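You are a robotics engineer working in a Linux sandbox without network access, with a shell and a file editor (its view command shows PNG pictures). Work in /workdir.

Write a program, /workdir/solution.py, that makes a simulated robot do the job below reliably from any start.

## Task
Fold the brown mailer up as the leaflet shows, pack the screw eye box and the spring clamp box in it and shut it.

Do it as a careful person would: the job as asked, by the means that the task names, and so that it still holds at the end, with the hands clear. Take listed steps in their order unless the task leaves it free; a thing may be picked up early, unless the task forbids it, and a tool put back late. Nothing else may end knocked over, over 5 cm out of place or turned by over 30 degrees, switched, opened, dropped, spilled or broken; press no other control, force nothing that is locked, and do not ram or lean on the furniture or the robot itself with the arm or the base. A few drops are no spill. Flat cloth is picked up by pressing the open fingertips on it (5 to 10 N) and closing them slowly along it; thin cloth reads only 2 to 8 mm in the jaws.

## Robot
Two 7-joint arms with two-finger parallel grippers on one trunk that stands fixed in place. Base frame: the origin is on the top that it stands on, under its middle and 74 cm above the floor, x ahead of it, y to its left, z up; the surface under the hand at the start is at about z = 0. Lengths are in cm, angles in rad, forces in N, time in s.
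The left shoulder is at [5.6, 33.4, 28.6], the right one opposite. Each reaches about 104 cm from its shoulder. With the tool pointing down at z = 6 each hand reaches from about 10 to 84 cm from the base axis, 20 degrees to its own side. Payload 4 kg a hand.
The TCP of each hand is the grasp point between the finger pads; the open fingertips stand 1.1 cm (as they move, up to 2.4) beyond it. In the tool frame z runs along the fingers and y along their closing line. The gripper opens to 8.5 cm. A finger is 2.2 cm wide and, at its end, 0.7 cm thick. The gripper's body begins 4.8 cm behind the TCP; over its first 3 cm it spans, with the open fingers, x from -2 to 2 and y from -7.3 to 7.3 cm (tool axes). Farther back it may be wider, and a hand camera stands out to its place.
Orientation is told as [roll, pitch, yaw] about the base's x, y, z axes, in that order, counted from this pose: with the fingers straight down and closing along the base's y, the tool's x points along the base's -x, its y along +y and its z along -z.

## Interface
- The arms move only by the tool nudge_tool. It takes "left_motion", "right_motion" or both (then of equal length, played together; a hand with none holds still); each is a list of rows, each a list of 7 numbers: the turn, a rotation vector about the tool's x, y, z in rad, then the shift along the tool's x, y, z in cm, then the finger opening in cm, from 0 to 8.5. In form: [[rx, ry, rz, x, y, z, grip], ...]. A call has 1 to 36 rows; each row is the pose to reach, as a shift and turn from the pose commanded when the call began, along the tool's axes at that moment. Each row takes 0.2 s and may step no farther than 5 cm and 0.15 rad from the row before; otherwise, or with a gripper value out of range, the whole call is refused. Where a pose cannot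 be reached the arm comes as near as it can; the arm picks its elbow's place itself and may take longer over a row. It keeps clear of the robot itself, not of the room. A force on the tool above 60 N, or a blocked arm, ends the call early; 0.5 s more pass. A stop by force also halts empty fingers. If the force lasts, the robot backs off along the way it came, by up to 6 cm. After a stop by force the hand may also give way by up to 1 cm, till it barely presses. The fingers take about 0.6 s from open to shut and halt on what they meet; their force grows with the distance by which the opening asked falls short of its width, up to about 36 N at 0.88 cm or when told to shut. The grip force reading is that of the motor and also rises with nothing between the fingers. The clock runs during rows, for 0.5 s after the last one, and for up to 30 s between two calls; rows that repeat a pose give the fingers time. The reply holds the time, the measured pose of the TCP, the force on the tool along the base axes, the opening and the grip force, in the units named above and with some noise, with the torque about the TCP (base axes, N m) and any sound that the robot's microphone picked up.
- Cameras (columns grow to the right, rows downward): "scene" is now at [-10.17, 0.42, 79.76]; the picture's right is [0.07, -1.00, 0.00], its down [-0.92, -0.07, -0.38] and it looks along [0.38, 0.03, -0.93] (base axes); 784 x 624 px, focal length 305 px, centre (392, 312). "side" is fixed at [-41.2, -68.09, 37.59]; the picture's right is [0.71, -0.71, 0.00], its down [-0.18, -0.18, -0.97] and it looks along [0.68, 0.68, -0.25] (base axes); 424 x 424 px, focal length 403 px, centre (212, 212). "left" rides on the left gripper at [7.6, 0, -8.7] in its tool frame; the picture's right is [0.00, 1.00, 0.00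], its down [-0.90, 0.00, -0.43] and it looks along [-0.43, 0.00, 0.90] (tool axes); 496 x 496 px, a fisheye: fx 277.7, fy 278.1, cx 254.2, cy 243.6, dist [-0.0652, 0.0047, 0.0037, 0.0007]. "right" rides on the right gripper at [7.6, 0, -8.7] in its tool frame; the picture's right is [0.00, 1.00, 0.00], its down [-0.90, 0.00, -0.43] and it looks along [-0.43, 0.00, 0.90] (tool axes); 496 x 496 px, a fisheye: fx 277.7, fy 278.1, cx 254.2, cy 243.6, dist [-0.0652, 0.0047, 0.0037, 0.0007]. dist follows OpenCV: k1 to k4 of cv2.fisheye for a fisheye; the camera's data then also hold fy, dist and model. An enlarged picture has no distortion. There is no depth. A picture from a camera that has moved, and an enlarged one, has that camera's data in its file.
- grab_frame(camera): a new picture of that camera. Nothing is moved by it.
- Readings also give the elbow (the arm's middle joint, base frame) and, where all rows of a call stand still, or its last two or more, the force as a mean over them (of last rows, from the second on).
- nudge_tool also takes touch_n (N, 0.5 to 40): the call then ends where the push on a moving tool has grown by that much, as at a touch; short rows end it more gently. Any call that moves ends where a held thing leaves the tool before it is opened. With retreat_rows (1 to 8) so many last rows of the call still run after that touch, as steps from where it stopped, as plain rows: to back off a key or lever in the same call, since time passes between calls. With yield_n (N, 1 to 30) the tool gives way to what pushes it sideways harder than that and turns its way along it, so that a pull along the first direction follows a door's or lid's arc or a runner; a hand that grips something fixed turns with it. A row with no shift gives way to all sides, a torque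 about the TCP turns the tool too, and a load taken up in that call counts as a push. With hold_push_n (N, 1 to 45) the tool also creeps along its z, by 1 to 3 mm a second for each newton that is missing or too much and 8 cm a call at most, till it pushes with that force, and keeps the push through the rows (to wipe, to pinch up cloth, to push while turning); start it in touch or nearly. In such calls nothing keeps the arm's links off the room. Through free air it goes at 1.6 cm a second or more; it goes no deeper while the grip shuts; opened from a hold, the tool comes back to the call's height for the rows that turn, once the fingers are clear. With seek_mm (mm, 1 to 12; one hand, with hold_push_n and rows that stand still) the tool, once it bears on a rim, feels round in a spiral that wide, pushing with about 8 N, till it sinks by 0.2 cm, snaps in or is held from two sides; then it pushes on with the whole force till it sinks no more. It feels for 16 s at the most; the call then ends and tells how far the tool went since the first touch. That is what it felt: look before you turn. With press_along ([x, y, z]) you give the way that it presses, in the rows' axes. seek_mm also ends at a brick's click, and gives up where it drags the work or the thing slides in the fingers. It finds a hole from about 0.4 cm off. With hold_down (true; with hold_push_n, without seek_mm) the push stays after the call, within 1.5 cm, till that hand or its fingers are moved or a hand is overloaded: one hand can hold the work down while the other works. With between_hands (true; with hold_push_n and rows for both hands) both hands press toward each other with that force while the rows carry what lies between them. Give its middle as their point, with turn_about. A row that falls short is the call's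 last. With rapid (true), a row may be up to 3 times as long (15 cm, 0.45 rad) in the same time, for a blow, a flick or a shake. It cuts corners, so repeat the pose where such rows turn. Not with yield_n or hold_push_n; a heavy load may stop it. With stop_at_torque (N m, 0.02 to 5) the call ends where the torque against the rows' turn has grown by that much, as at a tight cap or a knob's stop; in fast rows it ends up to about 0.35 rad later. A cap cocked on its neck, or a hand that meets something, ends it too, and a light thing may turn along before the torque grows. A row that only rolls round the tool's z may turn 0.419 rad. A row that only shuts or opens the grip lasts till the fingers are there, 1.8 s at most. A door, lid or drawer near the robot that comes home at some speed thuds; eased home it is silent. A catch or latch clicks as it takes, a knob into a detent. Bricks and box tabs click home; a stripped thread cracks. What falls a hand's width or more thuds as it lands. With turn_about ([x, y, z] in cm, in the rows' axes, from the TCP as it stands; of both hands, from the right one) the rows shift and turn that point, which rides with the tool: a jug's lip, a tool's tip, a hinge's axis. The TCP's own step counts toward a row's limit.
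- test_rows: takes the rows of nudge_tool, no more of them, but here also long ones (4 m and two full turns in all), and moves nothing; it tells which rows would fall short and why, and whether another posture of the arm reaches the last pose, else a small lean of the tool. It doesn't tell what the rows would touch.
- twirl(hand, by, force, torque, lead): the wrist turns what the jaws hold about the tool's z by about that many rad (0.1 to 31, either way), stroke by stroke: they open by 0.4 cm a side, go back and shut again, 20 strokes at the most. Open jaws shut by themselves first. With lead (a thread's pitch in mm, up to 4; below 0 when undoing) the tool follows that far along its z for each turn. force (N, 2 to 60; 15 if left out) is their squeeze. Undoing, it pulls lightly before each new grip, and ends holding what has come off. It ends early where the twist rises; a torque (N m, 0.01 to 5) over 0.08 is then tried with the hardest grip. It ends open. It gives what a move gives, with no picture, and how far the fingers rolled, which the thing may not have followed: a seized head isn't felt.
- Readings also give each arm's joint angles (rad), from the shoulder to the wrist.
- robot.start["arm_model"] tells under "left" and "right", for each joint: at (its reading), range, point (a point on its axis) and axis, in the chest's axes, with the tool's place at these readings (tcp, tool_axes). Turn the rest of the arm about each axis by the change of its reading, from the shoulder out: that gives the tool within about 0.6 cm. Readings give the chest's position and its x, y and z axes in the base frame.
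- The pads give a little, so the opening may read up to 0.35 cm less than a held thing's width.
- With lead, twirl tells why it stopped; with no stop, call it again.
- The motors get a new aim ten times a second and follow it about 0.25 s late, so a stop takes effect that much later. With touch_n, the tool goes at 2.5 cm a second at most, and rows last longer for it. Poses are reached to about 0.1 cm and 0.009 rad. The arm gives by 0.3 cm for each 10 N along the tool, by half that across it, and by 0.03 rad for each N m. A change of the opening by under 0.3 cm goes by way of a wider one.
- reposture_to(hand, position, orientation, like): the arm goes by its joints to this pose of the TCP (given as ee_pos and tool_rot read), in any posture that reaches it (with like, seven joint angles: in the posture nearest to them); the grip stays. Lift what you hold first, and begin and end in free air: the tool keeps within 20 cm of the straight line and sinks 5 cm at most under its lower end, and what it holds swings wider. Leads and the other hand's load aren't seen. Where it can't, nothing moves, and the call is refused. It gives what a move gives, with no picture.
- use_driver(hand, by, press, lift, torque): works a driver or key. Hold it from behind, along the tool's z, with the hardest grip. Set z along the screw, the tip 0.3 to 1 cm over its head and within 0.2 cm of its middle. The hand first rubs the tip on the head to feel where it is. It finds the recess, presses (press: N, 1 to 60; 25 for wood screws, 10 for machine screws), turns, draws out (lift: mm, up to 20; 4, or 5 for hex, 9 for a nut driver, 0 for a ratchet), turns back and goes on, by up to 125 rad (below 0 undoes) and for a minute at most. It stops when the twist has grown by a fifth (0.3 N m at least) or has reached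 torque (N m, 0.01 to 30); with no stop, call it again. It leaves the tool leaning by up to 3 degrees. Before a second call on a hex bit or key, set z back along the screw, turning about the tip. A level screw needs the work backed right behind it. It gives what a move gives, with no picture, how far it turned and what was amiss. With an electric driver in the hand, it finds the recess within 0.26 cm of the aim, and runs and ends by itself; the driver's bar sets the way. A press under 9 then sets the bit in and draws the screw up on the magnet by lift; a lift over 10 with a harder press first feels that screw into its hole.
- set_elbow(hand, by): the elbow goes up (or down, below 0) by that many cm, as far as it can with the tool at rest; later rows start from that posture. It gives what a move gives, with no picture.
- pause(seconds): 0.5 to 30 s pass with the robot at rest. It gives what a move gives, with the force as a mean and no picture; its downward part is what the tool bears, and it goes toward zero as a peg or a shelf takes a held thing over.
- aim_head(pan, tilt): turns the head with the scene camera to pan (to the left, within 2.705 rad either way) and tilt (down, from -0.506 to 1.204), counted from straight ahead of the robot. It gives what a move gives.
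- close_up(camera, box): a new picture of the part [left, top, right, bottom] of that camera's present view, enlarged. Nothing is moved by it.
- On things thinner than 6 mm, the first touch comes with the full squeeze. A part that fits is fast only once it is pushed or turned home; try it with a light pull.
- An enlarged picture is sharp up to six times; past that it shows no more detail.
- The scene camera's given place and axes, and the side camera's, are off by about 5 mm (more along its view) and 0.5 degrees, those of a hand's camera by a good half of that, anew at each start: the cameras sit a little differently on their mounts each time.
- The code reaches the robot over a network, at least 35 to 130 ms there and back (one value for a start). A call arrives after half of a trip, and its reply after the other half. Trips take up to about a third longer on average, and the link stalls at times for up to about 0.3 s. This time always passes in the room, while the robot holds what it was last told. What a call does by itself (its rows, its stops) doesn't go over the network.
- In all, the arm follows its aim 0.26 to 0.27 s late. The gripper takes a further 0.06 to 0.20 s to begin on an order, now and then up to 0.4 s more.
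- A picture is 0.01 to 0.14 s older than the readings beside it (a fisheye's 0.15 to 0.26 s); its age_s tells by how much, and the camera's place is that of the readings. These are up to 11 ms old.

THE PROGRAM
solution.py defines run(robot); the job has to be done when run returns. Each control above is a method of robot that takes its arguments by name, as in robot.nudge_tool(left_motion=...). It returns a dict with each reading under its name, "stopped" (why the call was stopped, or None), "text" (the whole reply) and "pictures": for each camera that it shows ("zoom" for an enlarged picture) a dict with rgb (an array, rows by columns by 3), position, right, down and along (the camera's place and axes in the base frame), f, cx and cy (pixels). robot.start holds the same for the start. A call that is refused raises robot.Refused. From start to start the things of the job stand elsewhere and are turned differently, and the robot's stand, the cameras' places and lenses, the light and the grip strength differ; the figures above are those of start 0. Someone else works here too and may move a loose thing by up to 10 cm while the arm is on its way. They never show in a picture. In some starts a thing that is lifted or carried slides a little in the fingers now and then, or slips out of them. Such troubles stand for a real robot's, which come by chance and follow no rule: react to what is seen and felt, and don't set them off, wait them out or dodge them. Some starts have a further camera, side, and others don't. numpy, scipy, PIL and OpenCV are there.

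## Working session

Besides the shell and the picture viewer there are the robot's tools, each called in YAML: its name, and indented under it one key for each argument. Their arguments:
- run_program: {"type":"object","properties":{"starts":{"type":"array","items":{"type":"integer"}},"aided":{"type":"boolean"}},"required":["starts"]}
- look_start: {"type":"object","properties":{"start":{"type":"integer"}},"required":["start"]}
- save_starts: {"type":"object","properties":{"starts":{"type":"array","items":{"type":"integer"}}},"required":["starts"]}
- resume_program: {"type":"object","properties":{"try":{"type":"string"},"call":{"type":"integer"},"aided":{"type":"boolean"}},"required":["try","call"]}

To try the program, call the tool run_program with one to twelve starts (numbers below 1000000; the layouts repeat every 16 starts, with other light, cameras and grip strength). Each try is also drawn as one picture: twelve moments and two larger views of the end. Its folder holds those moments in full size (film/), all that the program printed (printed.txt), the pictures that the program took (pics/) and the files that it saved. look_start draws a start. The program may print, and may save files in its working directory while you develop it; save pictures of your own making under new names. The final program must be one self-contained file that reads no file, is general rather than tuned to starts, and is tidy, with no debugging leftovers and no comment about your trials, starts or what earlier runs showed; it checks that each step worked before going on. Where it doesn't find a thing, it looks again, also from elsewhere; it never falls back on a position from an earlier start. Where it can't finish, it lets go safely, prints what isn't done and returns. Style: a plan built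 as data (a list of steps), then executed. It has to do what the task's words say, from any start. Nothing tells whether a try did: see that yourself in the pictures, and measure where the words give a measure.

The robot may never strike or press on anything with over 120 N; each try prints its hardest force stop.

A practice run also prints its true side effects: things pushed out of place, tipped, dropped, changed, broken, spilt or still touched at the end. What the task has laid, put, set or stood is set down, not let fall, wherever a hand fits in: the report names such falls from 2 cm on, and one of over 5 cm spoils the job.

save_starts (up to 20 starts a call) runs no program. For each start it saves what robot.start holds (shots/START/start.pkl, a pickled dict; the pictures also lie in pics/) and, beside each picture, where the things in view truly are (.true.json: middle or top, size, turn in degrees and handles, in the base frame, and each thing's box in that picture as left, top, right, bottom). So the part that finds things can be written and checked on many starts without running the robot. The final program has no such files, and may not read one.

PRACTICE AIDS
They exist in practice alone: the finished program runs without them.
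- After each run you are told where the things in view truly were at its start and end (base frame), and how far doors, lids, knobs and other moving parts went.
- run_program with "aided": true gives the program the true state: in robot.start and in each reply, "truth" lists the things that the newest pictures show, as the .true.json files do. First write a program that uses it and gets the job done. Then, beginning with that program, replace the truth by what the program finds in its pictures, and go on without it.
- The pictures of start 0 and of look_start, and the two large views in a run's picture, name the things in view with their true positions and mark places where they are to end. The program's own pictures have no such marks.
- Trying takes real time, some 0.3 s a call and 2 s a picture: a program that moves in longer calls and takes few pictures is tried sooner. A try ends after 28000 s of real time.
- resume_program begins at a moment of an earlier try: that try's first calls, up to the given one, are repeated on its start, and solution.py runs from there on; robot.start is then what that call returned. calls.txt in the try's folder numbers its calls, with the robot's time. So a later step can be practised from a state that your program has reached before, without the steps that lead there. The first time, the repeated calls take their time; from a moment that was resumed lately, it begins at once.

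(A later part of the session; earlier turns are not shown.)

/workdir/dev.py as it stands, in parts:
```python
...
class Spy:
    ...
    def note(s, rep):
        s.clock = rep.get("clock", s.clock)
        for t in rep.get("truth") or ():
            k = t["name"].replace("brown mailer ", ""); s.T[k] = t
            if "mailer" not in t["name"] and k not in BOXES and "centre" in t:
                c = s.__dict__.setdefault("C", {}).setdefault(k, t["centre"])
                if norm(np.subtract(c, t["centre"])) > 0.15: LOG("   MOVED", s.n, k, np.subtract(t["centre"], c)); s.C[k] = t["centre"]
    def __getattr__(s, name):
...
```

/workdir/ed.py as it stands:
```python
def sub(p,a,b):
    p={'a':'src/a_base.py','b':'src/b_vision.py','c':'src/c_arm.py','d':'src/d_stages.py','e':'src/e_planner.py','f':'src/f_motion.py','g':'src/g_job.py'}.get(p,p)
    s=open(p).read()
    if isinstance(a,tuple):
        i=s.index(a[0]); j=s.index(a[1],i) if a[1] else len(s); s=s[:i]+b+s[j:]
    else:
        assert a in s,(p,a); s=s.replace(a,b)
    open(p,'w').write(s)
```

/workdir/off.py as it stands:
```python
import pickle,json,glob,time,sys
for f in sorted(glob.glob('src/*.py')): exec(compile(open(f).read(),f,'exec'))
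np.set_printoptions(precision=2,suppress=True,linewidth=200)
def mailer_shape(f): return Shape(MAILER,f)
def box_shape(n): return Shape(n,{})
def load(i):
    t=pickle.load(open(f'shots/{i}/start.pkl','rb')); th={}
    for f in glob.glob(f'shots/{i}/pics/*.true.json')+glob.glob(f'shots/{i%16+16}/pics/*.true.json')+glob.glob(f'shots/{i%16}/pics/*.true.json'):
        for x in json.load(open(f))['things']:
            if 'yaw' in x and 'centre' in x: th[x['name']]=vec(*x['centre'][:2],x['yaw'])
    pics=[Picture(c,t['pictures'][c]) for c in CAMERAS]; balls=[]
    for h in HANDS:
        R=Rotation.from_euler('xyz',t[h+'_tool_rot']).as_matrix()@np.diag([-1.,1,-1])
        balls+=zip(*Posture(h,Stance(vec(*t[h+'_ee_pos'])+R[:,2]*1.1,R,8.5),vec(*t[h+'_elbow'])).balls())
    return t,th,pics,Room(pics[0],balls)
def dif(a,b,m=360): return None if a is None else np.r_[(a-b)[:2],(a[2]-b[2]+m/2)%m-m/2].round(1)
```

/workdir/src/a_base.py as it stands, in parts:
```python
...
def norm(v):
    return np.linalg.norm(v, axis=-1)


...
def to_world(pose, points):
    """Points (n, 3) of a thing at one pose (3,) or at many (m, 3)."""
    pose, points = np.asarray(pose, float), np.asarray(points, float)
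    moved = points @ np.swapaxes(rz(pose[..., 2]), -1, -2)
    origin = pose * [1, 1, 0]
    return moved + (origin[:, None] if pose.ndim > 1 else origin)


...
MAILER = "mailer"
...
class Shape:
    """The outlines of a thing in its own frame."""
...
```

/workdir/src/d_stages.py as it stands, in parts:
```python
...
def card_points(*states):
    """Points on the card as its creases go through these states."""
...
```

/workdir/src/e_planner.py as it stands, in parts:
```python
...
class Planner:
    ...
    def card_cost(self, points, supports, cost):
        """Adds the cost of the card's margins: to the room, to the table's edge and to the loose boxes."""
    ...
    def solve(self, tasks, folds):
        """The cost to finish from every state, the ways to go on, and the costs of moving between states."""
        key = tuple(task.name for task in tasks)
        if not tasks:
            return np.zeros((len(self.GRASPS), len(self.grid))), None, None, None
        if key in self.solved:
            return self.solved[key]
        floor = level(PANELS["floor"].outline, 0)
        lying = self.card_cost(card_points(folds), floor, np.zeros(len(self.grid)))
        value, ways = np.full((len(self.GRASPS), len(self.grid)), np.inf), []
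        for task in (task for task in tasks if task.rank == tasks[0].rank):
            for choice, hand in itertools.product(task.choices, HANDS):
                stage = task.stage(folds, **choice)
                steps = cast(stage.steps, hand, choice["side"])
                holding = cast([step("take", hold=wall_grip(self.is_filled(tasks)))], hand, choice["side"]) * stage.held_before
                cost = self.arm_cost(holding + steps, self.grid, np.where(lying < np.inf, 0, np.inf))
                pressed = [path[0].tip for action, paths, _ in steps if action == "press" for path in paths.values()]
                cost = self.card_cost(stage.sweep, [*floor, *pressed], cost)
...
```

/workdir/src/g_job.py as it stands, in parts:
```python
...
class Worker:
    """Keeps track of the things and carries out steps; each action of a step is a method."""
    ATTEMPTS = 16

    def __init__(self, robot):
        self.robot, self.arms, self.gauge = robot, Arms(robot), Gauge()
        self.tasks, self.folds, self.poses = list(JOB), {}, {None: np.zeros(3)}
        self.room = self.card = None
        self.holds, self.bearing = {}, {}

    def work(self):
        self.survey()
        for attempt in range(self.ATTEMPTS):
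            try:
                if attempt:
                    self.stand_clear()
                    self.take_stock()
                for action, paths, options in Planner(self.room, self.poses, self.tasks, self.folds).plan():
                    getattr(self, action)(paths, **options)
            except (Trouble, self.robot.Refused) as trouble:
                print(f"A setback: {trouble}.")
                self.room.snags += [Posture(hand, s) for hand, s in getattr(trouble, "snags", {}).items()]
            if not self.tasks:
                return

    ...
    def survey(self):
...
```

View /workdir/runs/072_start96/film.png

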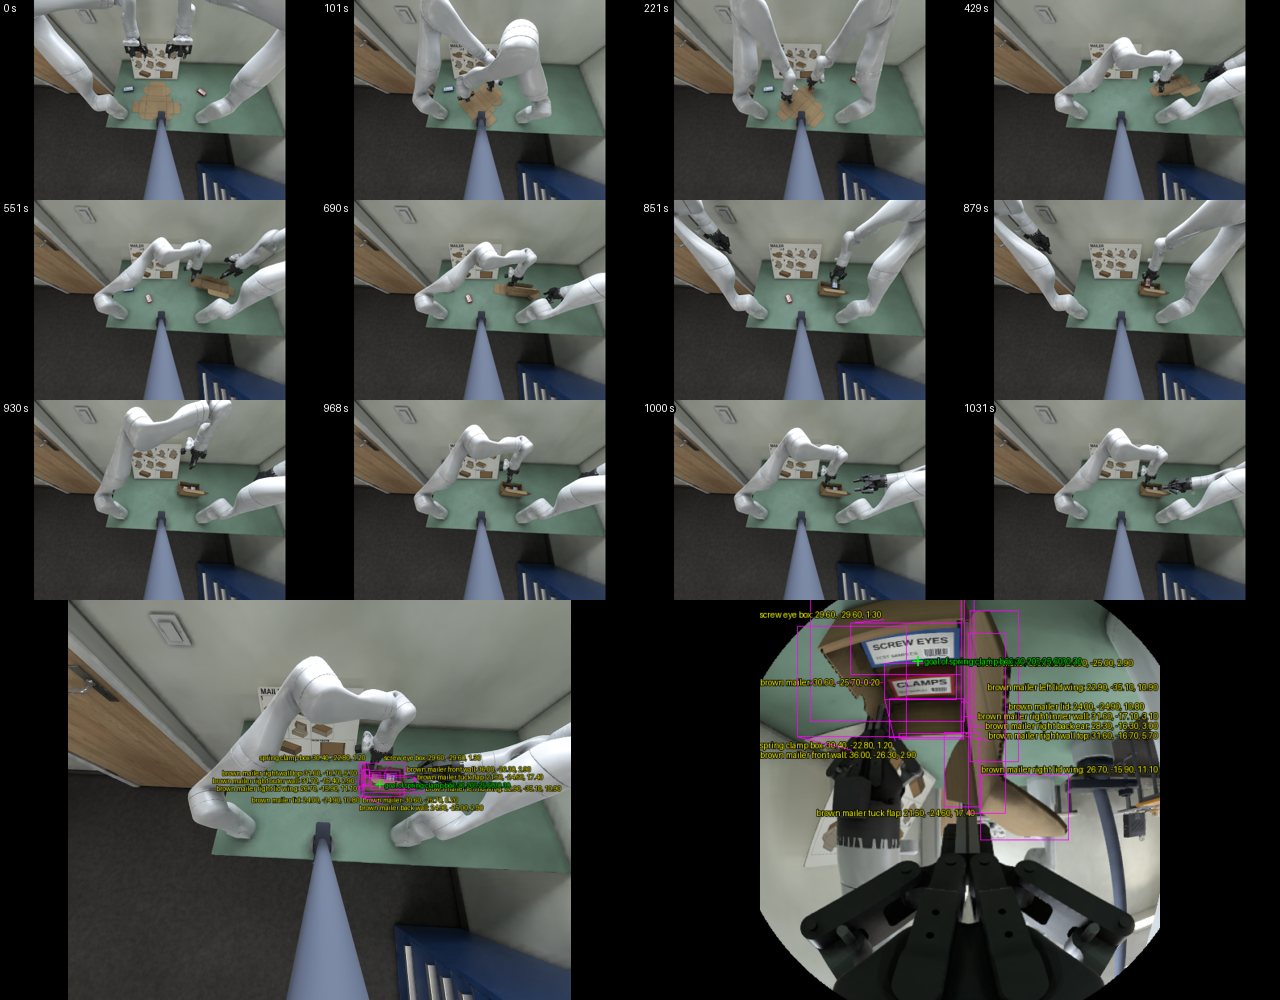

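```bash
cd /workdir && ./ln 072 96 125 300 220
```

```text
#125 reach L[6.8 -6.1 4] g4.0 R[-17.5 -2 4] g4.0 
#129 press L[6.9 -5.8 0.5] F[-1 -2 6] g4.0 R[-17.5 -1.7 0.5] F[-1 0 6] g4.0 
#133 drag err[-0.2 0.1 -0.5] 
#142 reach L[1.7 3.1 4.1] g6.5 R[-2.8 -9.8 4.3] g3.5 
#145 look err[-0.1 0.1 -0.5] 495/502,0.01
#146 L[1.7 3.1 1.4] g6.5 R[-2.7 -9.9 0.9] g3.5 
#149 press L[1.7 2.7 0.2] F[-2 5 33] g7.0 
#150 press R[-2.7 -9.7 0.2] F[1 -2 2] g3.6 
#152 press R[-2.8 -8.9 0.2] F[-1 -12 2] g3.7 
#153 R[-2.7 -7.4 4] F[0 -9 2] g3.7 FW=44 
#154 R[-5.6 -4.5 4] F[0 -5 -2] g3.6 FW=78 
#155 R[-5.6 -5.4 1.4] F[-1 2 3] g0.3 FW=89 
 ! 156 stopped in row 3 (left hand): the held thing left the tool; the commanded pose is now the measured one
#157 L[1.8 3.1 9.1] g6.5 
#157 take R[-5.7 -5.3 1.4] F[0 -1 2] g0.3 gf27 
#157 finish raise the front wall 
#159 carry err[0.1 -0.1 0.1] 
#160 reach L[10.4 16.2 9.1] g8.5 
#163 look err[0 0.1 -0] 370/390,0.01
#164 L[10.3 16.7 8.9] g8.5 R[-5.8 -5.4 3.3] g0.3 gf26 FW=86 LOW=3 LWT=3 
#165 L[10.4 15.3 2.4] F[2 3 1] g8.5 
#166 L[10 14.6 7.7] g8.5 R[-5.7 -5.3 1.5] F[0 -1 2] g0.3 gf27 BW=6 FW=102 L=4 
#167 L[10.1 0 20] F[1 3 1] g5.0 err[-0.2 2.2 1] BW=41 FW=139 LFE=-6 L=11 RFE=-6 
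#169 L[10 17.3 14.1] g8.5 BW=13 FW=90 LFE=-1 L=-1 RFE=-1 
#172 see_folded 362/393,0.01
#172 finish raise the back wall 
TROUBLE 174 crease both walls feel the mailer is not between the fingers
#174 feel R[-5.8 -5.4 1.5] F[1 -2 2] g1.1 err[-2.6 2 22.1] BW=29 FW=95 
#174 carry err[-2.6 2 22.1] 
 ! 177 heard: thud
#184 reach R[1.5 0 6.8] g6.8 BW=14 FW=79 LOW=-0 LWT=0 TF=-57 
#187 look err[-0 -0.1 0.1] 94/96,0.00
#189 go_astride R[1.4 -0.2 0.4] g6.8 
#190 R[1.4 -0 0.4] g4.2 
#191 R[1.5 0 4.1] g4.2 
#191 take R[1.5 0 4.1] g4.2 gf29 
#194 reach R[-36.2 18.5 4] g4.2 gf29 
#201 set_down R[-36.2 18.6 0.2] g6.2 54/54,0.00
#202 R[-36.3 18.6 6] g6.2 
#209 reach R[5.3 -7.3 8.9] g7.5 
 seen/true LLW 13/1 TF -0/-57
#212 look err[0.2 0 -0.4] 406/454,0.03
#213 R[5.6 -5.4 1.5] g0.3 FW=89 
#213 take R[5.6 -5.4 1.5] g0.3 gf27 
#216 carry err[0.3 0 -0.4] 
#217 R[5.7 -7.1 9] g5.0 gf0 FW=79 
#231 reach R[-9.2 23.2 7.2] L[19.4 -0.2 4.1] g7.7 TF=-52 
 seen/true TF -0/-52
#234 look err[0.4 0.1 -0.3] 209/278,0.02
#235 R[-9.2 23 0.8] L[19.3 -0.1 1.2] g7.7 
#242 press L[19.3 0.1 0.2] F[1 1 28] g8.1 
#243 R[-7.1 22.4 2.2] F[-3 2 1] BW=19 
#244 R[-5.8 -2.1 11.1] F[-17 -5 14] L=-6 RBE=-4 ROW=3 RWT=3 TF=-70 
 ! 245 stopped in row 3 (left hand): the force on the tool passed its limit at 60 N (the readings are from after the stop); the commanded pose is now the measured one
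TROUBLE 245 crease both walls an arm stopped short (stopped in row 3 (left hand): the force on the tool passed its limit at 60 N (the readings are from after the stop); the commanded pose is now the measured one)
#245 R[-8.6 -0.3 10.7] F[0 0 -2] err[-2.5 1.1 -5.3] L=3 RBE=-1 RLW=5 ROW=-0 RWT=-0 TF=-57 
 unseen 252 mailer (np.int64(193), 219, np.float32(0.25875485))
 unseen 255 mailer (np.int64(182), 213, np.float32(0.25940338))
 seen/true BW 9/65 L 96/1 TF 47/-55 ROW 93/0
#270 reach R[1.6 0.1 7] g6.9 BW=65 RLW=1 
#273 look err[0.1 -0.1 0.5] 67/72,0.00
#275 go_astride R[1.5 -0.1 0.3] g6.9 
#276 R[1.5 -0 0.4] g4.2 
#277 R[1.6 -0.1 4] g4.2 
#277 take R[1.6 -0.1 4] g4.2 gf30 
#282 reach R[59.5 -7.4 3.9] g4.2 gf29 
#289 set_down R[59.6 -7.1 0.4] g6.2 56/56,0.00
#290 R[59.5 -7.3 6.1] g6.2 
#294 reach R[5.7 -6.7 9] g7.5 
 seen/true BW 12/65 TF 0/-55
#297 look err[0.2 -0.1 0.4] 183/192,0.10
#298 R[5.7 -5.4 1.5] g0.3 BW=62 FW=90 
#298 take R[5.7 -5.4 1.5] g0.3 gf27 
 ! 301 right hand out of reach, approached as far as the arm can: row 1
```

```bash
cd /workdir && cat rp.py vv qq.py; python3 - <<'E'
exec(open('off.py').read())
for n in (159,172,174):
    try:
        S=pickle.load(open(f'runs/072_start96/state{n}.pkl','rb')); print(n,S['poses'],S['folds'],S['room'])
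    except Exception as e: print(e)
E
ls runs/072_start96/pics | awk -F_ '$1>=168 && $1<=186' | grep png | tr '\n' ' '; sed -n '172,180p' runs/072_start96/calls.txt | cut -c1-150
```

```text
# python3 rp.py runs/X/stateN.pkl [x y yaw]: plans from a saved state
exec(open('off.py').read()); import faulthandler; faulthandler.dump_traceback_later(100,exit=True)
exec(open('t5.py').read().split("exec(open('off.py').read())")[1].split("if __name__")[0])
def state(f):
    S=pickle.load(open(f,'rb')); r=Room.__new__(Room); r.snags=[]; r.ground = np.moveaxis(np.indices((*r.SIZE[:2], 1))[..., 0], 0, -1) + r.LOW
    r.sides,r.walls,st=S['room']; r.find_stand=lambda b:st[0] if isinstance(st, tuple) else st; r.map_out(None); return S,r
if __name__=='__main__':
    S,r=state(sys.argv[1])
    if len(sys.argv)>2: S['poses'][MAILER]=vec(*map(float,sys.argv[2:5]))
    print(S['poses']); P=Planner(r,S['poses'],[t for t in JOB if t.name in S['tasks']],S['folds']); t=time.time(); print(show(P,P.plan(),S['poses'][MAILER]),time.time()-t)
#!/bin/bash
# ./vv RUN_start:CALL ... : stacked overlays
i=0; for a in "$@"; do python3 vw.py ${a%:*} ${a#*:} $M | cut -c1-${W:-110}; cp v/o.png /tmp/o$i.png; i=$((i+1)); done
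python3 -c "
import cv2,numpy as np
cv2.imwrite('v/o.png',cv2.resize(np.vstack([cv2.imread(f'/tmp/o{i}.png') for i in range($i)]),None,fx=${K:-0.75},fy=${K:-0.75},interpolation=cv2.INTER_AREA))"
import sys, numpy as np, glob
exec("".join(open(f).read() for f in sorted(glob.glob("src/*.py"))))
np.set_printoptions(precision=1, suppress=True, linewidth=200)
run, a, b = sys.argv[1], int(sys.argv[2]), int(sys.argv[3])
q = np.loadtxt(f"runs/{run}/q.txt"); calls = {int(l.split()[0]): l.split()[3] for l in open(f"runs/{run}/calls.txt") if l[0].isdigit()}
last = {}
for n in sorted(set(q[:, -1].astype(int))):
    P = {}
    for r in q[q[:, -1] == n]:
        h = "left" if r[0] else "right"
        axes = Rotation.from_euler("xyz", r[4:7]).as_matrix() @ tool(180)
        s = stance(r[1:4] + axes[:, 2] * 2.2, axes, 4); P[h] = (Posture(h, s), Posture(h, s, r[14:17]), r)
    if a <= n <= b:
        o = []
        for h, (m, t, r) in P.items():
            if n == a or h not in last or abs(r[1:7] - last[h][1:7]).max() > 0.1: o.append(f"{h[0]} {r[1:4]} j7 {np.degrees(r[13]) * (1 if h == 'right' else -1):.0f}/{m.last_joint:.0f} drift {norm(m.elbow - t.elbow):.0f}")
        g = [ball_gap(P['left'][i].limbs, P['left'][i].limb_radii, P['right'][i].limbs, P['right'][i].limb_radii) for i in (0, 1)]
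        print(n, calls.get(n, '')[:5], *o, "gap %.1f/%.1f" % tuple(g))
    last = {h: P[h][2] for h in P}
159 {None: array([0., 0., 0.]), 'mailer': array([  27.3 ,   -7.16, -228.95]), 'screw eye box': array([ 29.12,  31.46, -78.74]), 'spring clamp box': array([  43.3 ,  -51.16, -118.95])} {'front': 48} ([(array([0., 1., 0.]), np.float64(45.0)), (array([-1.,  0.,  0.]), np.float64(4.9999999999999964)), (array([-0., -1.,  0.]), np.float64(99.0)), (array([ 1., -0.,  0.]), np.float64(65.0))], [(array([ 1., -0.,  0.]), np.float64(65.0))], array([ 42.88,   6.92, -87.94]))
172 {None: array([0., 0., 0.]), 'mailer': array([  27.05,   -7.14, -229.08]), 'screw eye box': array([ 29.12,  31.46, -78.74]), 'spring clamp box': array([  43.3 ,  -51.16, -118.95])} {'front': 79, 'back': 9, 'floor': 7, 'lid': 1, ('wing', 1): 1, ('wing', -1): 1} ([(array([0., 1., 0.]), np.float64(45.0)), (array([-1.,  0.,  0.]), np.float64(4.9999999999999964)), (array([-0., -1.,  0.]), np.float64(99.0)), (array([ 1., -0.,  0.]), np.float64(65.0))], [(array([ 1., -0.,  0.]), np.float64(65.0))], array([ 42.88,   6.92, -87.94]))
174 {None: array([0., 0., 0.]), 'mailer': array([  27.3 ,  -19.16, -188.95]), 'screw eye box': array([ 29.12,  31.46, -78.74]), 'spring clamp box': array([  43.3 ,  -51.16, -118.95])} {'front': 79, 'back': 9, 'floor': 7, 'lid': 1, ('wing', 1): 1, ('wing', -1): 1} ([(array([0., 1., 0.]), np.float64(45.0)), (array([-1.,  0.,  0.]), np.float64(4.9999999999999964)), (array([-0., -1.,  0.]), np.float64(99.0)), (array([ 1., -0.,  0.]), np.float64(65.0))], [(array([ 1., -0.,  0.]), np.float64(65.0))], array([ 42.88,   6.92, -87.94]))
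168_left.png 169_right.png 186_scene.png 172 286.7 s grab_frame
173 289.8 s nudge_tool
174 292.8 s nudge_tool
175 295.0 s nudge_tool
176 296.0 s nudge_tool
177 298.0 s nudge_tool
178 298.0 s grab_frame
179 298.1 s grab_frame
180 298.2 s grab_frame
```

```bash
cd /workdir && ./ln 072 97 208 228 160; echo; ./ln 072 99 245 262 160; echo; grep -an "TROUBLE" runs/070_start88/log.txt
```

```text
#212 reach R[-1.3 -0.6 6.9] g7.3 err[0 -0.6 -0.7] 
#215 look err[-0 -0.1 0.4] 91/93,0.00
 ! 217 stopped in row 10 (right hand): the force on the tool changed by as much as was asked; the commanded pose now lies on the row's line, as far along as the
TROUBLE 217 pack the screw eye box go_astride the fingers did not get round the screw eye box
#217 go_astride R[1.5 6.6 1.8] F[1 0 2] g7.3 err[3 6.6 -2.6] 
#225 reach R[-1.3 -0.2 7.2] g7.2 
#228 look err[0.1 0 0.2] 89/89,0.00

#248 reach L[1.5 -0.2 6.9] g7.3 
#251 look err[-0.1 -0 0.4] 101/103,0.00
#253 go_astride L[-5.7 5.6 0.4] g7.3 err[-7 5.7 -2.6] 
#254 L[-5.7 5.6 0.5] g3.7 err[-7 5.7 -2.6] 
#255 L[-5.7 5.6 4] g3.7 err[-7 5.7 -2.6] 
TROUBLE 255 pack the screw eye box feel the screw eye box is not between the fingers
#255 feel L[-45 -14.7 4] g3.7 err[-0.5 -0.2 0.4] 
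#255 take L[-5.7 5.6 4] g3.7 err[-7 5.7 -2.6] 
 seen/true RWT 90/81 LWT 90/80

106:TROUBLE 191 roll in the right wall listen there was no click
```

```bash
cd /workdir && ./ln 070 88 168 235 190; echo; ./ln 072 93 165 200 190 | head -24
```

```text
#168 R[-8.9 -1.9 2.2] F[2 -1 0] g0.4 
#169 R[-9 -1.8 6.9] g2.0 
#170 R[-10.1 -1.3 8.9] L[5.5 -5.4 1.4] g0.2 gf27 
#170 finish fold in the left ears 
#171 reach R[-15.9 9.8 11.8] 
#174 look err[-0.1 0.1 0.1] 310/327,0.00
#175 R[-23 0 6.2] BW=90 
#176 R[-22.5 0.2 2.4] L[5 -5.4 3.7] g0.2 gf29 err[-0.7 0.1 0.1] BW=87 FW=84 
#177 R[-21.4 0.3 2.9] err[-0.7 0.1 0.1] 
#178 R[-20.1 0.2 3.2] L[5.2 -5.4 2.5] F[7 -3 21] g0.2 gf28 FW=90 
#179 R[-11.5 -0.1 9.3] 
#180 R[-5.5 -0.5 6.6] 
#181 R[-8.9 -0.5 6.5] g5.8 
#182 R[-9.2 -0.5 0.8] F[4 0 0] g0.3 
#183 R[-9.2 -0.7 2.3] F[4 1 1] g0.3 
#184 R[-9.4 -0.8 0.8] g1.0 
#185 R[-9.3 0.5 6.8] 
#190 press R[-9.5 0.3 4.2] F[0 0 14] LBE=86 LFE=84 
#191 R[-9.4 0.6 9.1] 
TROUBLE 191 roll in the right wall listen there was no click
#191 listen 
 unseen 199 screw eye box (np.int64(7), 7, 0)
 unseen 202 screw eye box (np.int64(7), 7, 0)
 unseen 210 screw eye box (np.int64(7), 7, 0)
#220 reach L[5.5 -6.9 9] g7.5 FW=87 
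#223 look err[-0.1 0.1 0.1] 345/371,0.00
#224 L[5.5 -5.4 1.4] g0.3 FW=90 
#224 take L[5.5 -5.4 1.4] g0.3 gf28 
#229 reach R[-16.5 9.9 12.1] 
#232 look err[-0 0.2 0] 301/311,0.00
#233 R[-22.8 0.1 6.1] BW=91 
#234 R[-21.6 0.2 2.1] L[5.7 -5.3 3.6] g0.3 gf28 FW=84 ROW=4 
#235 R[-20.6 0.1 2.6] 

#165 L[13.3 -9.1 2.4] 
#166 L[6.3 -3 2.5] RFE=159 
#168 L[10.8 -1.1 7.1] RFE=88 
#169 L[9 -1.8 2.5] F[-3 1 0] g0.4 
#170 L[9.1 -1.9 7.2] g2.0 
#171 L[10.3 -1.3 9.1] R[-5.5 -5.4 1.5] g0.3 gf16 
#171 finish fold in the right ears 
#173 carry err[-0.2 -0.2 0.6] 
#174 reach L[16.4 10.3 12.3] 
#177 look err[0.1 -0 0.3] 329/391,0.00
#178 L[22.4 -0.2 6.1] BW=92 
#179 L[21.7 -0.1 2.3] R[-5.7 -5.4 3.6] g0.3 gf16 FW=83 LOW=4 
#180 L[20.8 -0.2 2.8] 
#181 L[19.3 -0.4 3.1] F[2 1 1] R[-5.5 -5.4 1.5] F[-2 0 0] g0.3 gf16 FW=89 LOW=1 RIW=9 ROW=20 RWT=10 
#182 L[10.6 -0.5 9.3] RIW=6 ROW=85 RWT=6 
#183 L[4.7 -1.3 6.7] BW=90 RIW=11 ROW=90 RWT=72 
#184 L[8.1 -1 6.5] F[-1 0 2] g5.8 ROW=82 RWT=84 
#185 L[8.4 -1.2 1.7] F[-3 1 17] g2.1 RIW=73 ROW=89 RWT=90 
#186 L[9 -1.3 2.4] F[1 0 -4] g1.0 RIW=110 RWT=71 
#187 L[9 -1.1 0.7] F[2 0 -1] g1.0 RIW=103 RWT=76 
#188 L[9.1 0.3 6.7] 
 ! 189 heard: click, click
#191 press L[8.9 0.2 6] F[-1 0 15] RIW=97 RWT=82 
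#192 L[8.9 0.1 8.8] 
```

```bash
cd /workdir && grep -a "TROUBLE" runs/06[4-9]_*/log.txt runs/07*/log.txt | grep -a "box" | cut -c6-150; ls -d runs/06[4-9]_* runs/07* | wc -l; grep -a "set_down" runs/069*/log.txt runs/07*/log.txt | grep -a "err" | cut -c6-150
```

```text
065_start12/log.txt:TROUBLE 274 pack the screw eye box look the screw eye box has moved
065_start21/log.txt:TROUBLE 256 pack the screw eye box feel the screw eye box is not between the fingers
066_start37/log.txt:TROUBLE 308 pack the spring clamp box feel the spring clamp box is not between the fingers
067_start53/log.txt:TROUBLE 315 pack the screw eye box feel the screw eye box is not between the fingers
067_start57/log.txt:TROUBLE 313 pack the screw eye box feel the screw eye box is not between the fingers
067_start57/log.txt:TROUBLE 329 pack the screw eye box look the screw eye box has moved
067_start57/log.txt:TROUBLE 346 pack the screw eye box move an arm stopped short (out of reach)
067_start57/log.txt:TROUBLE 355 pack the screw eye box reach an arm stopped short (out of reach)
067_start57/log.txt:TROUBLE 367 pack the screw eye box move an arm stopped short (out of reach)
067_start57/log.txt:TROUBLE 376 pack the screw eye box reach an arm stopped short (out of reach)
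067_start57/log.txt:TROUBLE 384 pack the screw eye box reach an arm stopped short (out of reach)
067_start60/log.txt:TROUBLE 318 pack the spring clamp box feel the spring clamp box is not between the fingers
069_start67/log.txt:TROUBLE 365 pack the spring clamp box feel the spring clamp box is not between the fingers
070_start86/log.txt:TROUBLE 268 pack the screw eye box look the screw eye box has moved
070_start90/log.txt:TROUBLE 330 pack the spring clamp box feel the spring clamp box is not between the fingers
072_start97/log.txt:TROUBLE 217 pack the screw eye box go_astride the fingers did not get round the screw eye box
072_start99/log.txt:TROUBLE 255 pack the screw eye box feel the screw eye box is not between the fingers
63
069_start64/log.txt:#28 t68 set_down  R[26.5 37.3  0.4] F[0 0 0] g6.2 err[ 0.1  0.5 -0.1]  18/20,0.00
069_start64/log.txt:#441 t762 set_down  R[ 2.6 -1.1  0.9] F[ 1  0 -1] g4.8 err[-0.7  0.2 -1. ]  46/48,0.00
069_start68/log.txt:#423 t708 set_down  L[ 2.7 -1.1  0.6] F[0 0 0] g4.8 err[-0.6  0.2 -0.8]  48/50,0.00
069_start70/log.txt:#309 t501 set_down  R[ 2.6 -1.2  0.7] F[ 0  1 -1] g4.8 err[-0.8 -0.  -0.9]  46/46,0.00
069_start74/log.txt:#332 t570 set_down  R[ 2.9 -1.4  0.8] F[0 0 0] g4.8 err[-0.4  0.4 -2.4]  38/40,0.00
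069_start76/log.txt:#28 t65 set_down  R[-34.6 -28.3   0.4] F[0 0 0] g6.2 err[ 0.  -0.5  0.3]  44/44,0.00
069_start76/log.txt:#335 t589 set_down  R[ 2.6 -1.   0.7] F[0 0 0] g4.8 err[-0.5  0.3 -1.5]  38/40,0.00
070_start80/log.txt:#402 t653 set_down  R[ 2.8 -0.6  0.9] F[1 0 1] g4.8 err[-0.5  0.1 -0.9]  34/38,0.00
070_start81/log.txt:#289 t483 set_down  R[ 2.6 -0.7  0.5] F[0 0 0] g4.8 err[-0.7  0.1 -1.4]  48/48,0.00
070_start84/log.txt:#448 t747 set_down  L[ 2.7 -0.3  0.5] F[ 0 -1  0] g4.8 err[-0.7  0.3 -1.1]  50/50,0.00
070_start85/log.txt:#330 t569 set_down  R[ 2.6 -1.1  0.6] F[0 0 0] g4.8 err[-0.6 -0.2 -1.1]  46/46,0.00
070_start86/log.txt:#328 t534 set_down  R[ 3.  -0.4  0.7] F[0 0 0] g4.8 err[-0.5 -0.1 -0.9]  46/46,0.00
070_start87/log.txt:#272 t453 set_down  R[ 2.6 -0.8  0.4] F[1 0 2] g4.8 err[-0.6 -0.2 -0.2]  48/48,0.00
070_start88/log.txt:#344 t567 set_down  R[ 2.6 -0.6  1.1] F[-2  0  0] g4.8 err[-0.6 -0.1 -0.2]  34/36,0.00
070_start90/log.txt:#368 t638 set_down  L[2.8 0.1 0.7] F[0 0 0] g4.8 err[-0.5  0.1  0. ]  48/48,0.00
070_start91/log.txt:#296 t535 set_down  R[ 2.6 -0.5  0.7] F[-1  0  0] g4.8 err[-0.5 -0.  -0.6]  48/48,0.00
072_start100/log.txt:#454 t746 set_down  L[ 2.6 -0.5  0.6] F[1 0 0] g4.8 err[-0.5  0.2 -0.5]  52/52,0.00
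072_start101/log.txt:#315 t542 set_down  R[ 2.9 -0.8  0.7] F[0 0 0] g4.8 err[-0.7 -0.3  0.1]  44/46,0.00
072_start92/log.txt:#37 t91 set_down  R[ 32.2 -24.2   0.6] F[1 1 0] g6.6 err[ 0.  -0.5  0.3]  25/25,0.00
072_start92/log.txt:#65 t133 set_down  R[-34.3 -28.    0.4] F[-1 -1  0] g6.2 err[ 0.  -0.5  0.3]  46/46,0.00
072_start93/log.txt:#289 t505 set_down  R[2.7 0.  0.4] F[0 1 1] g4.8 err[-0.9  0.1 -2.2]  46/46,0.00
072_start94/log.txt:#348 t584 set_down  R[ 2.6 -0.6  0.8] F[0 0 0] g4.8 err[-0.6  0.  -1.2]  40/44,0.00
072_start96/log.txt:#523 t887 set_down  R[ 2.5 -0.7  0.6] F[1 0 0] g4.8 err[-0.7  0.2 -0.3]  48/48,0.00
072_start97/log.txt:#272 t469 set_down  R[ 2.8 -0.5  0.8] F[ 0  0 -1] g4.8 err[-0.6 -0.  -0.5]  46/46,0.00
072_start99/log.txt:#334 t549 set_down  R[ 2.9 -0.9  0.4] F[0 0 3] g4.8 err[-0.6 -0.2 -1.1]  46/48,0.00
```

```bash
cd /workdir && for x in 065:21:256 066:37:308 067:53:315 067:57:313 067:60:318 069:67:365 070:90:330; do IFS=: read r s n <<< $x; echo "== $x"; ./ln $r $s $((n-9)) $n 130 | grep -v "look\|TROUBLE\|seen/" | tail -6; done
```

```text
== 065:21:256
#249 L[-1.4 -0 0.3] g4.6 
#250 L[-1.4 0.1 4] g4.6 
#250 take L[-1.4 0.1 4] g4.6 
 ! 251 stopped in row 4 (left hand): the held thing left the tool; the commanded pose is now the measured one
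#256 feel L[-2.8 -3.8 8.7] g3.7 
#256 reach L[-2.8 -3.8 8.7] g3.7 
== 066:37:308
#302 reach R[1.4 -0 6.8] g6.8 
#306 R[10.1 -1.3 0.5] g6.8 err[8.7 -1.4 0.8] 
#307 R[10.1 -1.3 0.6] g3.2 err[8.7 -1.4 0.8] 
#308 R[10.1 -1.3 4.2] g3.2 err[8.7 -1.4 0.8] 
#308 feel R[-2.4 23.3 4.2] g3.2 
#308 take R[10.1 -1.3 4.2] g3.2 gf0 err[8.7 -1.4 0.8] 
== 067:53:315
#308 L[-1.3 0.1 4.1] g4.6 
#308 take L[-1.3 0.1 4.1] g4.6 gf21 
 ! 311 heard: thud
 ! 312 stopped in row 1 (left hand): the held thing left the tool; the commanded pose is now the measured one
#315 feel L[-3.2 -3.7 8.8] g3.6 
#315 reach L[-3.2 -3.7 8.8] g3.6 
== 067:57:313
#307 R[-1.3 0 0.7] F[-1 -1 -2] g4.6 
#308 R[-1.2 -0 4.3] g4.6 
#308 take R[-1.2 -0 4.3] g4.6 gf22 
 ! 309 stopped in row 4 (right hand): the held thing left the tool; the commanded pose is now the measured one
#313 feel R[-3.5 -3.7 9] g3.7 err[-0.6 -0.1 0.3] 
#313 reach R[-3.5 -3.7 9] g3.7 err[-0.6 -0.1 0.3] 
== 067:60:318
#315 R[-1.7 3.7 1.7] F[-1 -9 24] g7.4 err[-2.9 4.2 -0.1] 
#316 R[-2.2 0.8 0.8] F[-1 0 4] g3.5 err[-3.5 0.8 0.9] 
 ! 317 stopped in row 2 (right hand): the held thing left the tool; the commanded pose is now the measured one
#318 R[-2.2 0.8 4] g3.2 err[-3.6 0.9 -0.1] 
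#318 feel R[-45.2 -25.8 4] g3.2 
#318 take R[-2.2 0.8 4] g3.2 err[-3.6 0.9 -0.1] 
== 069:67:365
#358 reach R[1.5 -0.1 7] g6.8 
#363 go_astride R[-3.3 -8.3 0.4] g6.8 err[-4.7 -8.4 2.5] 
#364 R[-3.3 -8.4 0.4] g3.2 err[-4.7 -8.4 2.5] 
#365 R[-3.4 -8.4 4] g3.2 err[-4.7 -8.4 2.5] 
#365 feel R[11.3 18.2 4] g3.2 
#365 take R[-3.4 -8.4 4] g3.2 err[-4.7 -8.4 2.5] 
== 070:90:330
#323 reach R[-1.2 0.1 7] g6.8 
#328 go_astride R[-6.4 -4.4 0.7] g6.8 err[-5 -4.5 -1.4] 
#329 R[-6.4 -4.4 0.7] g3.2 err[-5 -4.5 -1.4] 
#330 R[-6.3 -4.6 4] g3.2 err[-5 -4.5 -1.4] 
#330 feel R[14.1 -29.8 4] g3.2 
#330 take R[-6.3 -4.6 4] g3.2 err[-5 -4.5 -1.4] 
```

```bash
cd /workdir && python3 - <<'E'
from ed import sub
sub('e','''        lying = self.card_cost(card_points(folds), floor, np.zeros(len(self.grid)))
''','''        held_level = {**folds, "floor": 0, "back": folds["back"] + 4} if folds.get("floor") else folds
        lying = self.card_cost(card_points(folds, held_level), floor, np.zeros(len(self.grid)))
''')
sub('g','''    ATTEMPTS = 16
''','''    ATTEMPTS, REPEATS = 16, 5
''')
sub('g','''        self.survey()
        for attempt''','''        self.survey()
        setbacks = []
        for attempt''')
sub('g','''                print(f"A setback: {trouble}.")
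''','''                setbacks.append((len(self.tasks), str(trouble)))
                if setbacks.count(setbacks[-1]) > self.REPEATS:
                    raise
                print(f"A setback: {trouble}.")
''')
sub('dev.py','''if norm(np.subtract(c, t["centre"])) > 0.15:''','''if 0.15 < norm(np.subtract(c, t["centre"])) < 30:''')
E
V=1 T=30 ./dr 0 4 12 15 2>&1 | grep -v "^ \[\|^ via" | cut -c1-700
```

```text
0 616 3.0 3.0 3.0 2.0 Rspr DRAG(15,4,-209) DRAG(19,4,-229) R- fron >>>>(25,-25,161) L+ >(31,-25,161) back >>(31,-33,141) crea[Rroom0.3] R- >(31,-31,81) ears[Lj70.6,Lroom0.5] >(31,-31,91) L+ ears side R- >(29,-15,91) side >(25,-11,91) Lscr pack Rspr pack L+ >>(31,-11,101) flap[Roth0.8] >>>(23,-1,91) wing shut
   tight right -0.7 [ 42.  30.   4. -41.  -0.  12.] [ 62.  31.   4.  39. -12.  -2.] 
0 ok 621.0 s
4 894 3.0 78.0 4.0 47.0 Lscr DRAG(8,16,-93) DRAG(8,16,-63) DRAG(10,26,-63) DRAG(14,26,7) DRAG(20,26,7) R- fron >>(30,30,27) back >>(30,36,47) crea L+ >(24,36,107) ears[Rfar-0.1,Rj70.9,Rroom1.0,Lnear0.3] >(26,32,37) R- ears >>(20,20,37) side >(20,18,37) L+ >(26,16,87) side[Rnear0.9] >>(20,10,87) Lscr pack Lspr pack R+ >(20,14,-133) flap >>(20,0,87) wing[Lroom1.2,Rj70.8,Rroom0.5] shut[Rroom0.5]
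   tight left -0.5 [48. 26.  4. -6. -8.  9.] [-18.  27.   4.  50.  -6.  10.] 
4 ok 648.0 s
12 640 7.0 4.0 59.0 2.0 Rspr L+ fron L- >(21,-30,142) L+ >(31,-36,142) back >(31,-36,132) crea R- >(29,-30,92) L+ ears >>>(21,19,32) R- >(19,19,32) ears >(21,19,42) side >(21,17,32) L+ >(27,15,92) side >(25,15,92) Rscr pack Rspr pack R- >(29,23,92) flap >(23,3,92) wing[Rroom1.0] shut
12 ok 550.0 s
15 808 4.0 7.0 2.0 4.0 Rscr Lspr DRAG(17,4,56) L+ fron >>(31,32,36) R- back crea[Lroom0.1] R- >>(27,28,36) ears >>(23,24,26) L+ >>>>(25,-36,86) ears side >(19,-8,86) R- >(25,-10,86) side >>(19,8,106) Rscr pack Lspr pack R+ >>>(19,14,-134) flap >>>>(21,2,86) wing[Lroom0.9,Rj70.7,Rroom0.7] shut[Rroom1.1]
15 ok 563.0 s
```

```bash
cd /workdir; python3 - <<'E'
exec(open('off.py').read())
import re
# flat blank poses in past runs that overlap the mounts
c=Shape(MAILER,{}).cloud
for d in sorted(glob.glob('runs/0[67]*_start*')):
    o=[]
    for f in glob.glob(d+'/look*.pkl'):
        S=pickle.load(open(f,'rb'))
        if S['name']==MAILER and len(S['folds'])<3 and S['true'][0]==S['true'][0]:
            w=to_world(S['true'],c); o.append([norm(w[:,:2]-p).min() for p in ((6,33),(6,-33),(0,0))])
    if o and np.min(o)<5: print(d[5:],np.min(o,0).round(1),end=' | ')
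E
```

```text
060_start1 [32.7  0.3  7.3] | 060_start10 [ 2.5 48.3 22. ] | 060_start3 [ 4.7 51.4 24.4] | 065_start0 [7.9 2.  0.4] | 065_start11 [17.8  4.5  4.2] | 065_start12 [13.6  0.6  0.3] | 065_start15 [ 6.2 17.7  1. ] | 065_start21 [ 1.1 49.6 22.7] | 065_start3 [ 3.5 51.6 24.6] | 065_start4 [ 0.4 19.5  0.2] | 065_start8 [29.1  1.8  6. ] | 066_start32 [ 7.9 12.2  0.1] | 066_start34 [27.9  1.6  6.5] | 066_start35 [ 3.9 51.4 23.5] | 066_start36 [ 0.1 26.5  1. ] | 066_start37 [ 1.1 45.8 19.3] | 066_start38 [22.2  5.3  3.9] | 066_start39 [37.3  0.4 11. ] | 066_start40 [29.1  5.8  4.7] | 066_start43 [17.9  7.   4.4] | 066_start47 [ 6.3 18.   2.2] | 067_start48 [7.9 1.6 0.3] | 067_start49 [32.7  0.5  7.6] | 067_start50 [22.6  3.9  8.5] | 067_start53 [ 1.1 59.  29.7] | 067_start57 [21.4  6.7  0.7] | 067_start58 [ 2.5 59.1 30.7] | 067_start60 [13.8  0.1  0.3] | 067_start61 [23.9  6.8  2. ] | 067_start62 [20.3  5.2  0.6] | 067_start63 [ 4.5 17.6  2.2] | 068_start38 [22.2  5.3  3.9] | 068_start61 [23.9  7.7  2. ] | 069_start64 [7.9 2.5 0.6] | 069_start67 [ 3.6 50.9 22.9] | 069_start68 [ 0.2 26.5  1. ] | 069_start69 [ 1.  49.9 23.6] | 069_start70 [22.2  5.3  3.9] | 069_start73 [21.5  7.7  0.1] | 069_start74 [ 2.5 59.1 30.7] | 069_start76 [13.7  0.4  0.3] | 069_start77 [23.9  0.4  2. ] | 069_start79 [ 4.7 17.9  2.2] | 070_start80 [7.9 5.  0.1] | 070_start81 [32.7  0.5  8.3] | 070_start82 [28.   3.9  8.5] | 070_start84 [ 0.4 26.5  1. ] | 070_start85 [ 1.1 59.  29.7] | 070_start86 [22.2  5.3  3.9] | 070_start87 [39.6  0.6 12.8] | 070_start89 [22.8  7.7  1.2] | 070_start90 [ 2.5 59.1 30.7] | 070_start91 [17.9  7.2  4.4] | 072_start100 [ 0.5 26.4  0.2] | 072_start101 [ 1.1 59.  29.7] | 072_start92 [12.7  0.6  0.3] | 072_start93 [23.9  6.4  2. ] | 072_start94 [20.3  5.3  0.6] | 072_start95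 [ 4.3 17.   0.7] | 072_start96 [7.9 7.  0.3] | 072_start97 [32.7  0.5  8.3] | 072_start98 [23.1  3.1  8.5] | 
```

```bash
cd /workdir && ./mk 10 6 && cp -r src old/src_073
```

```text
23:12:25
```

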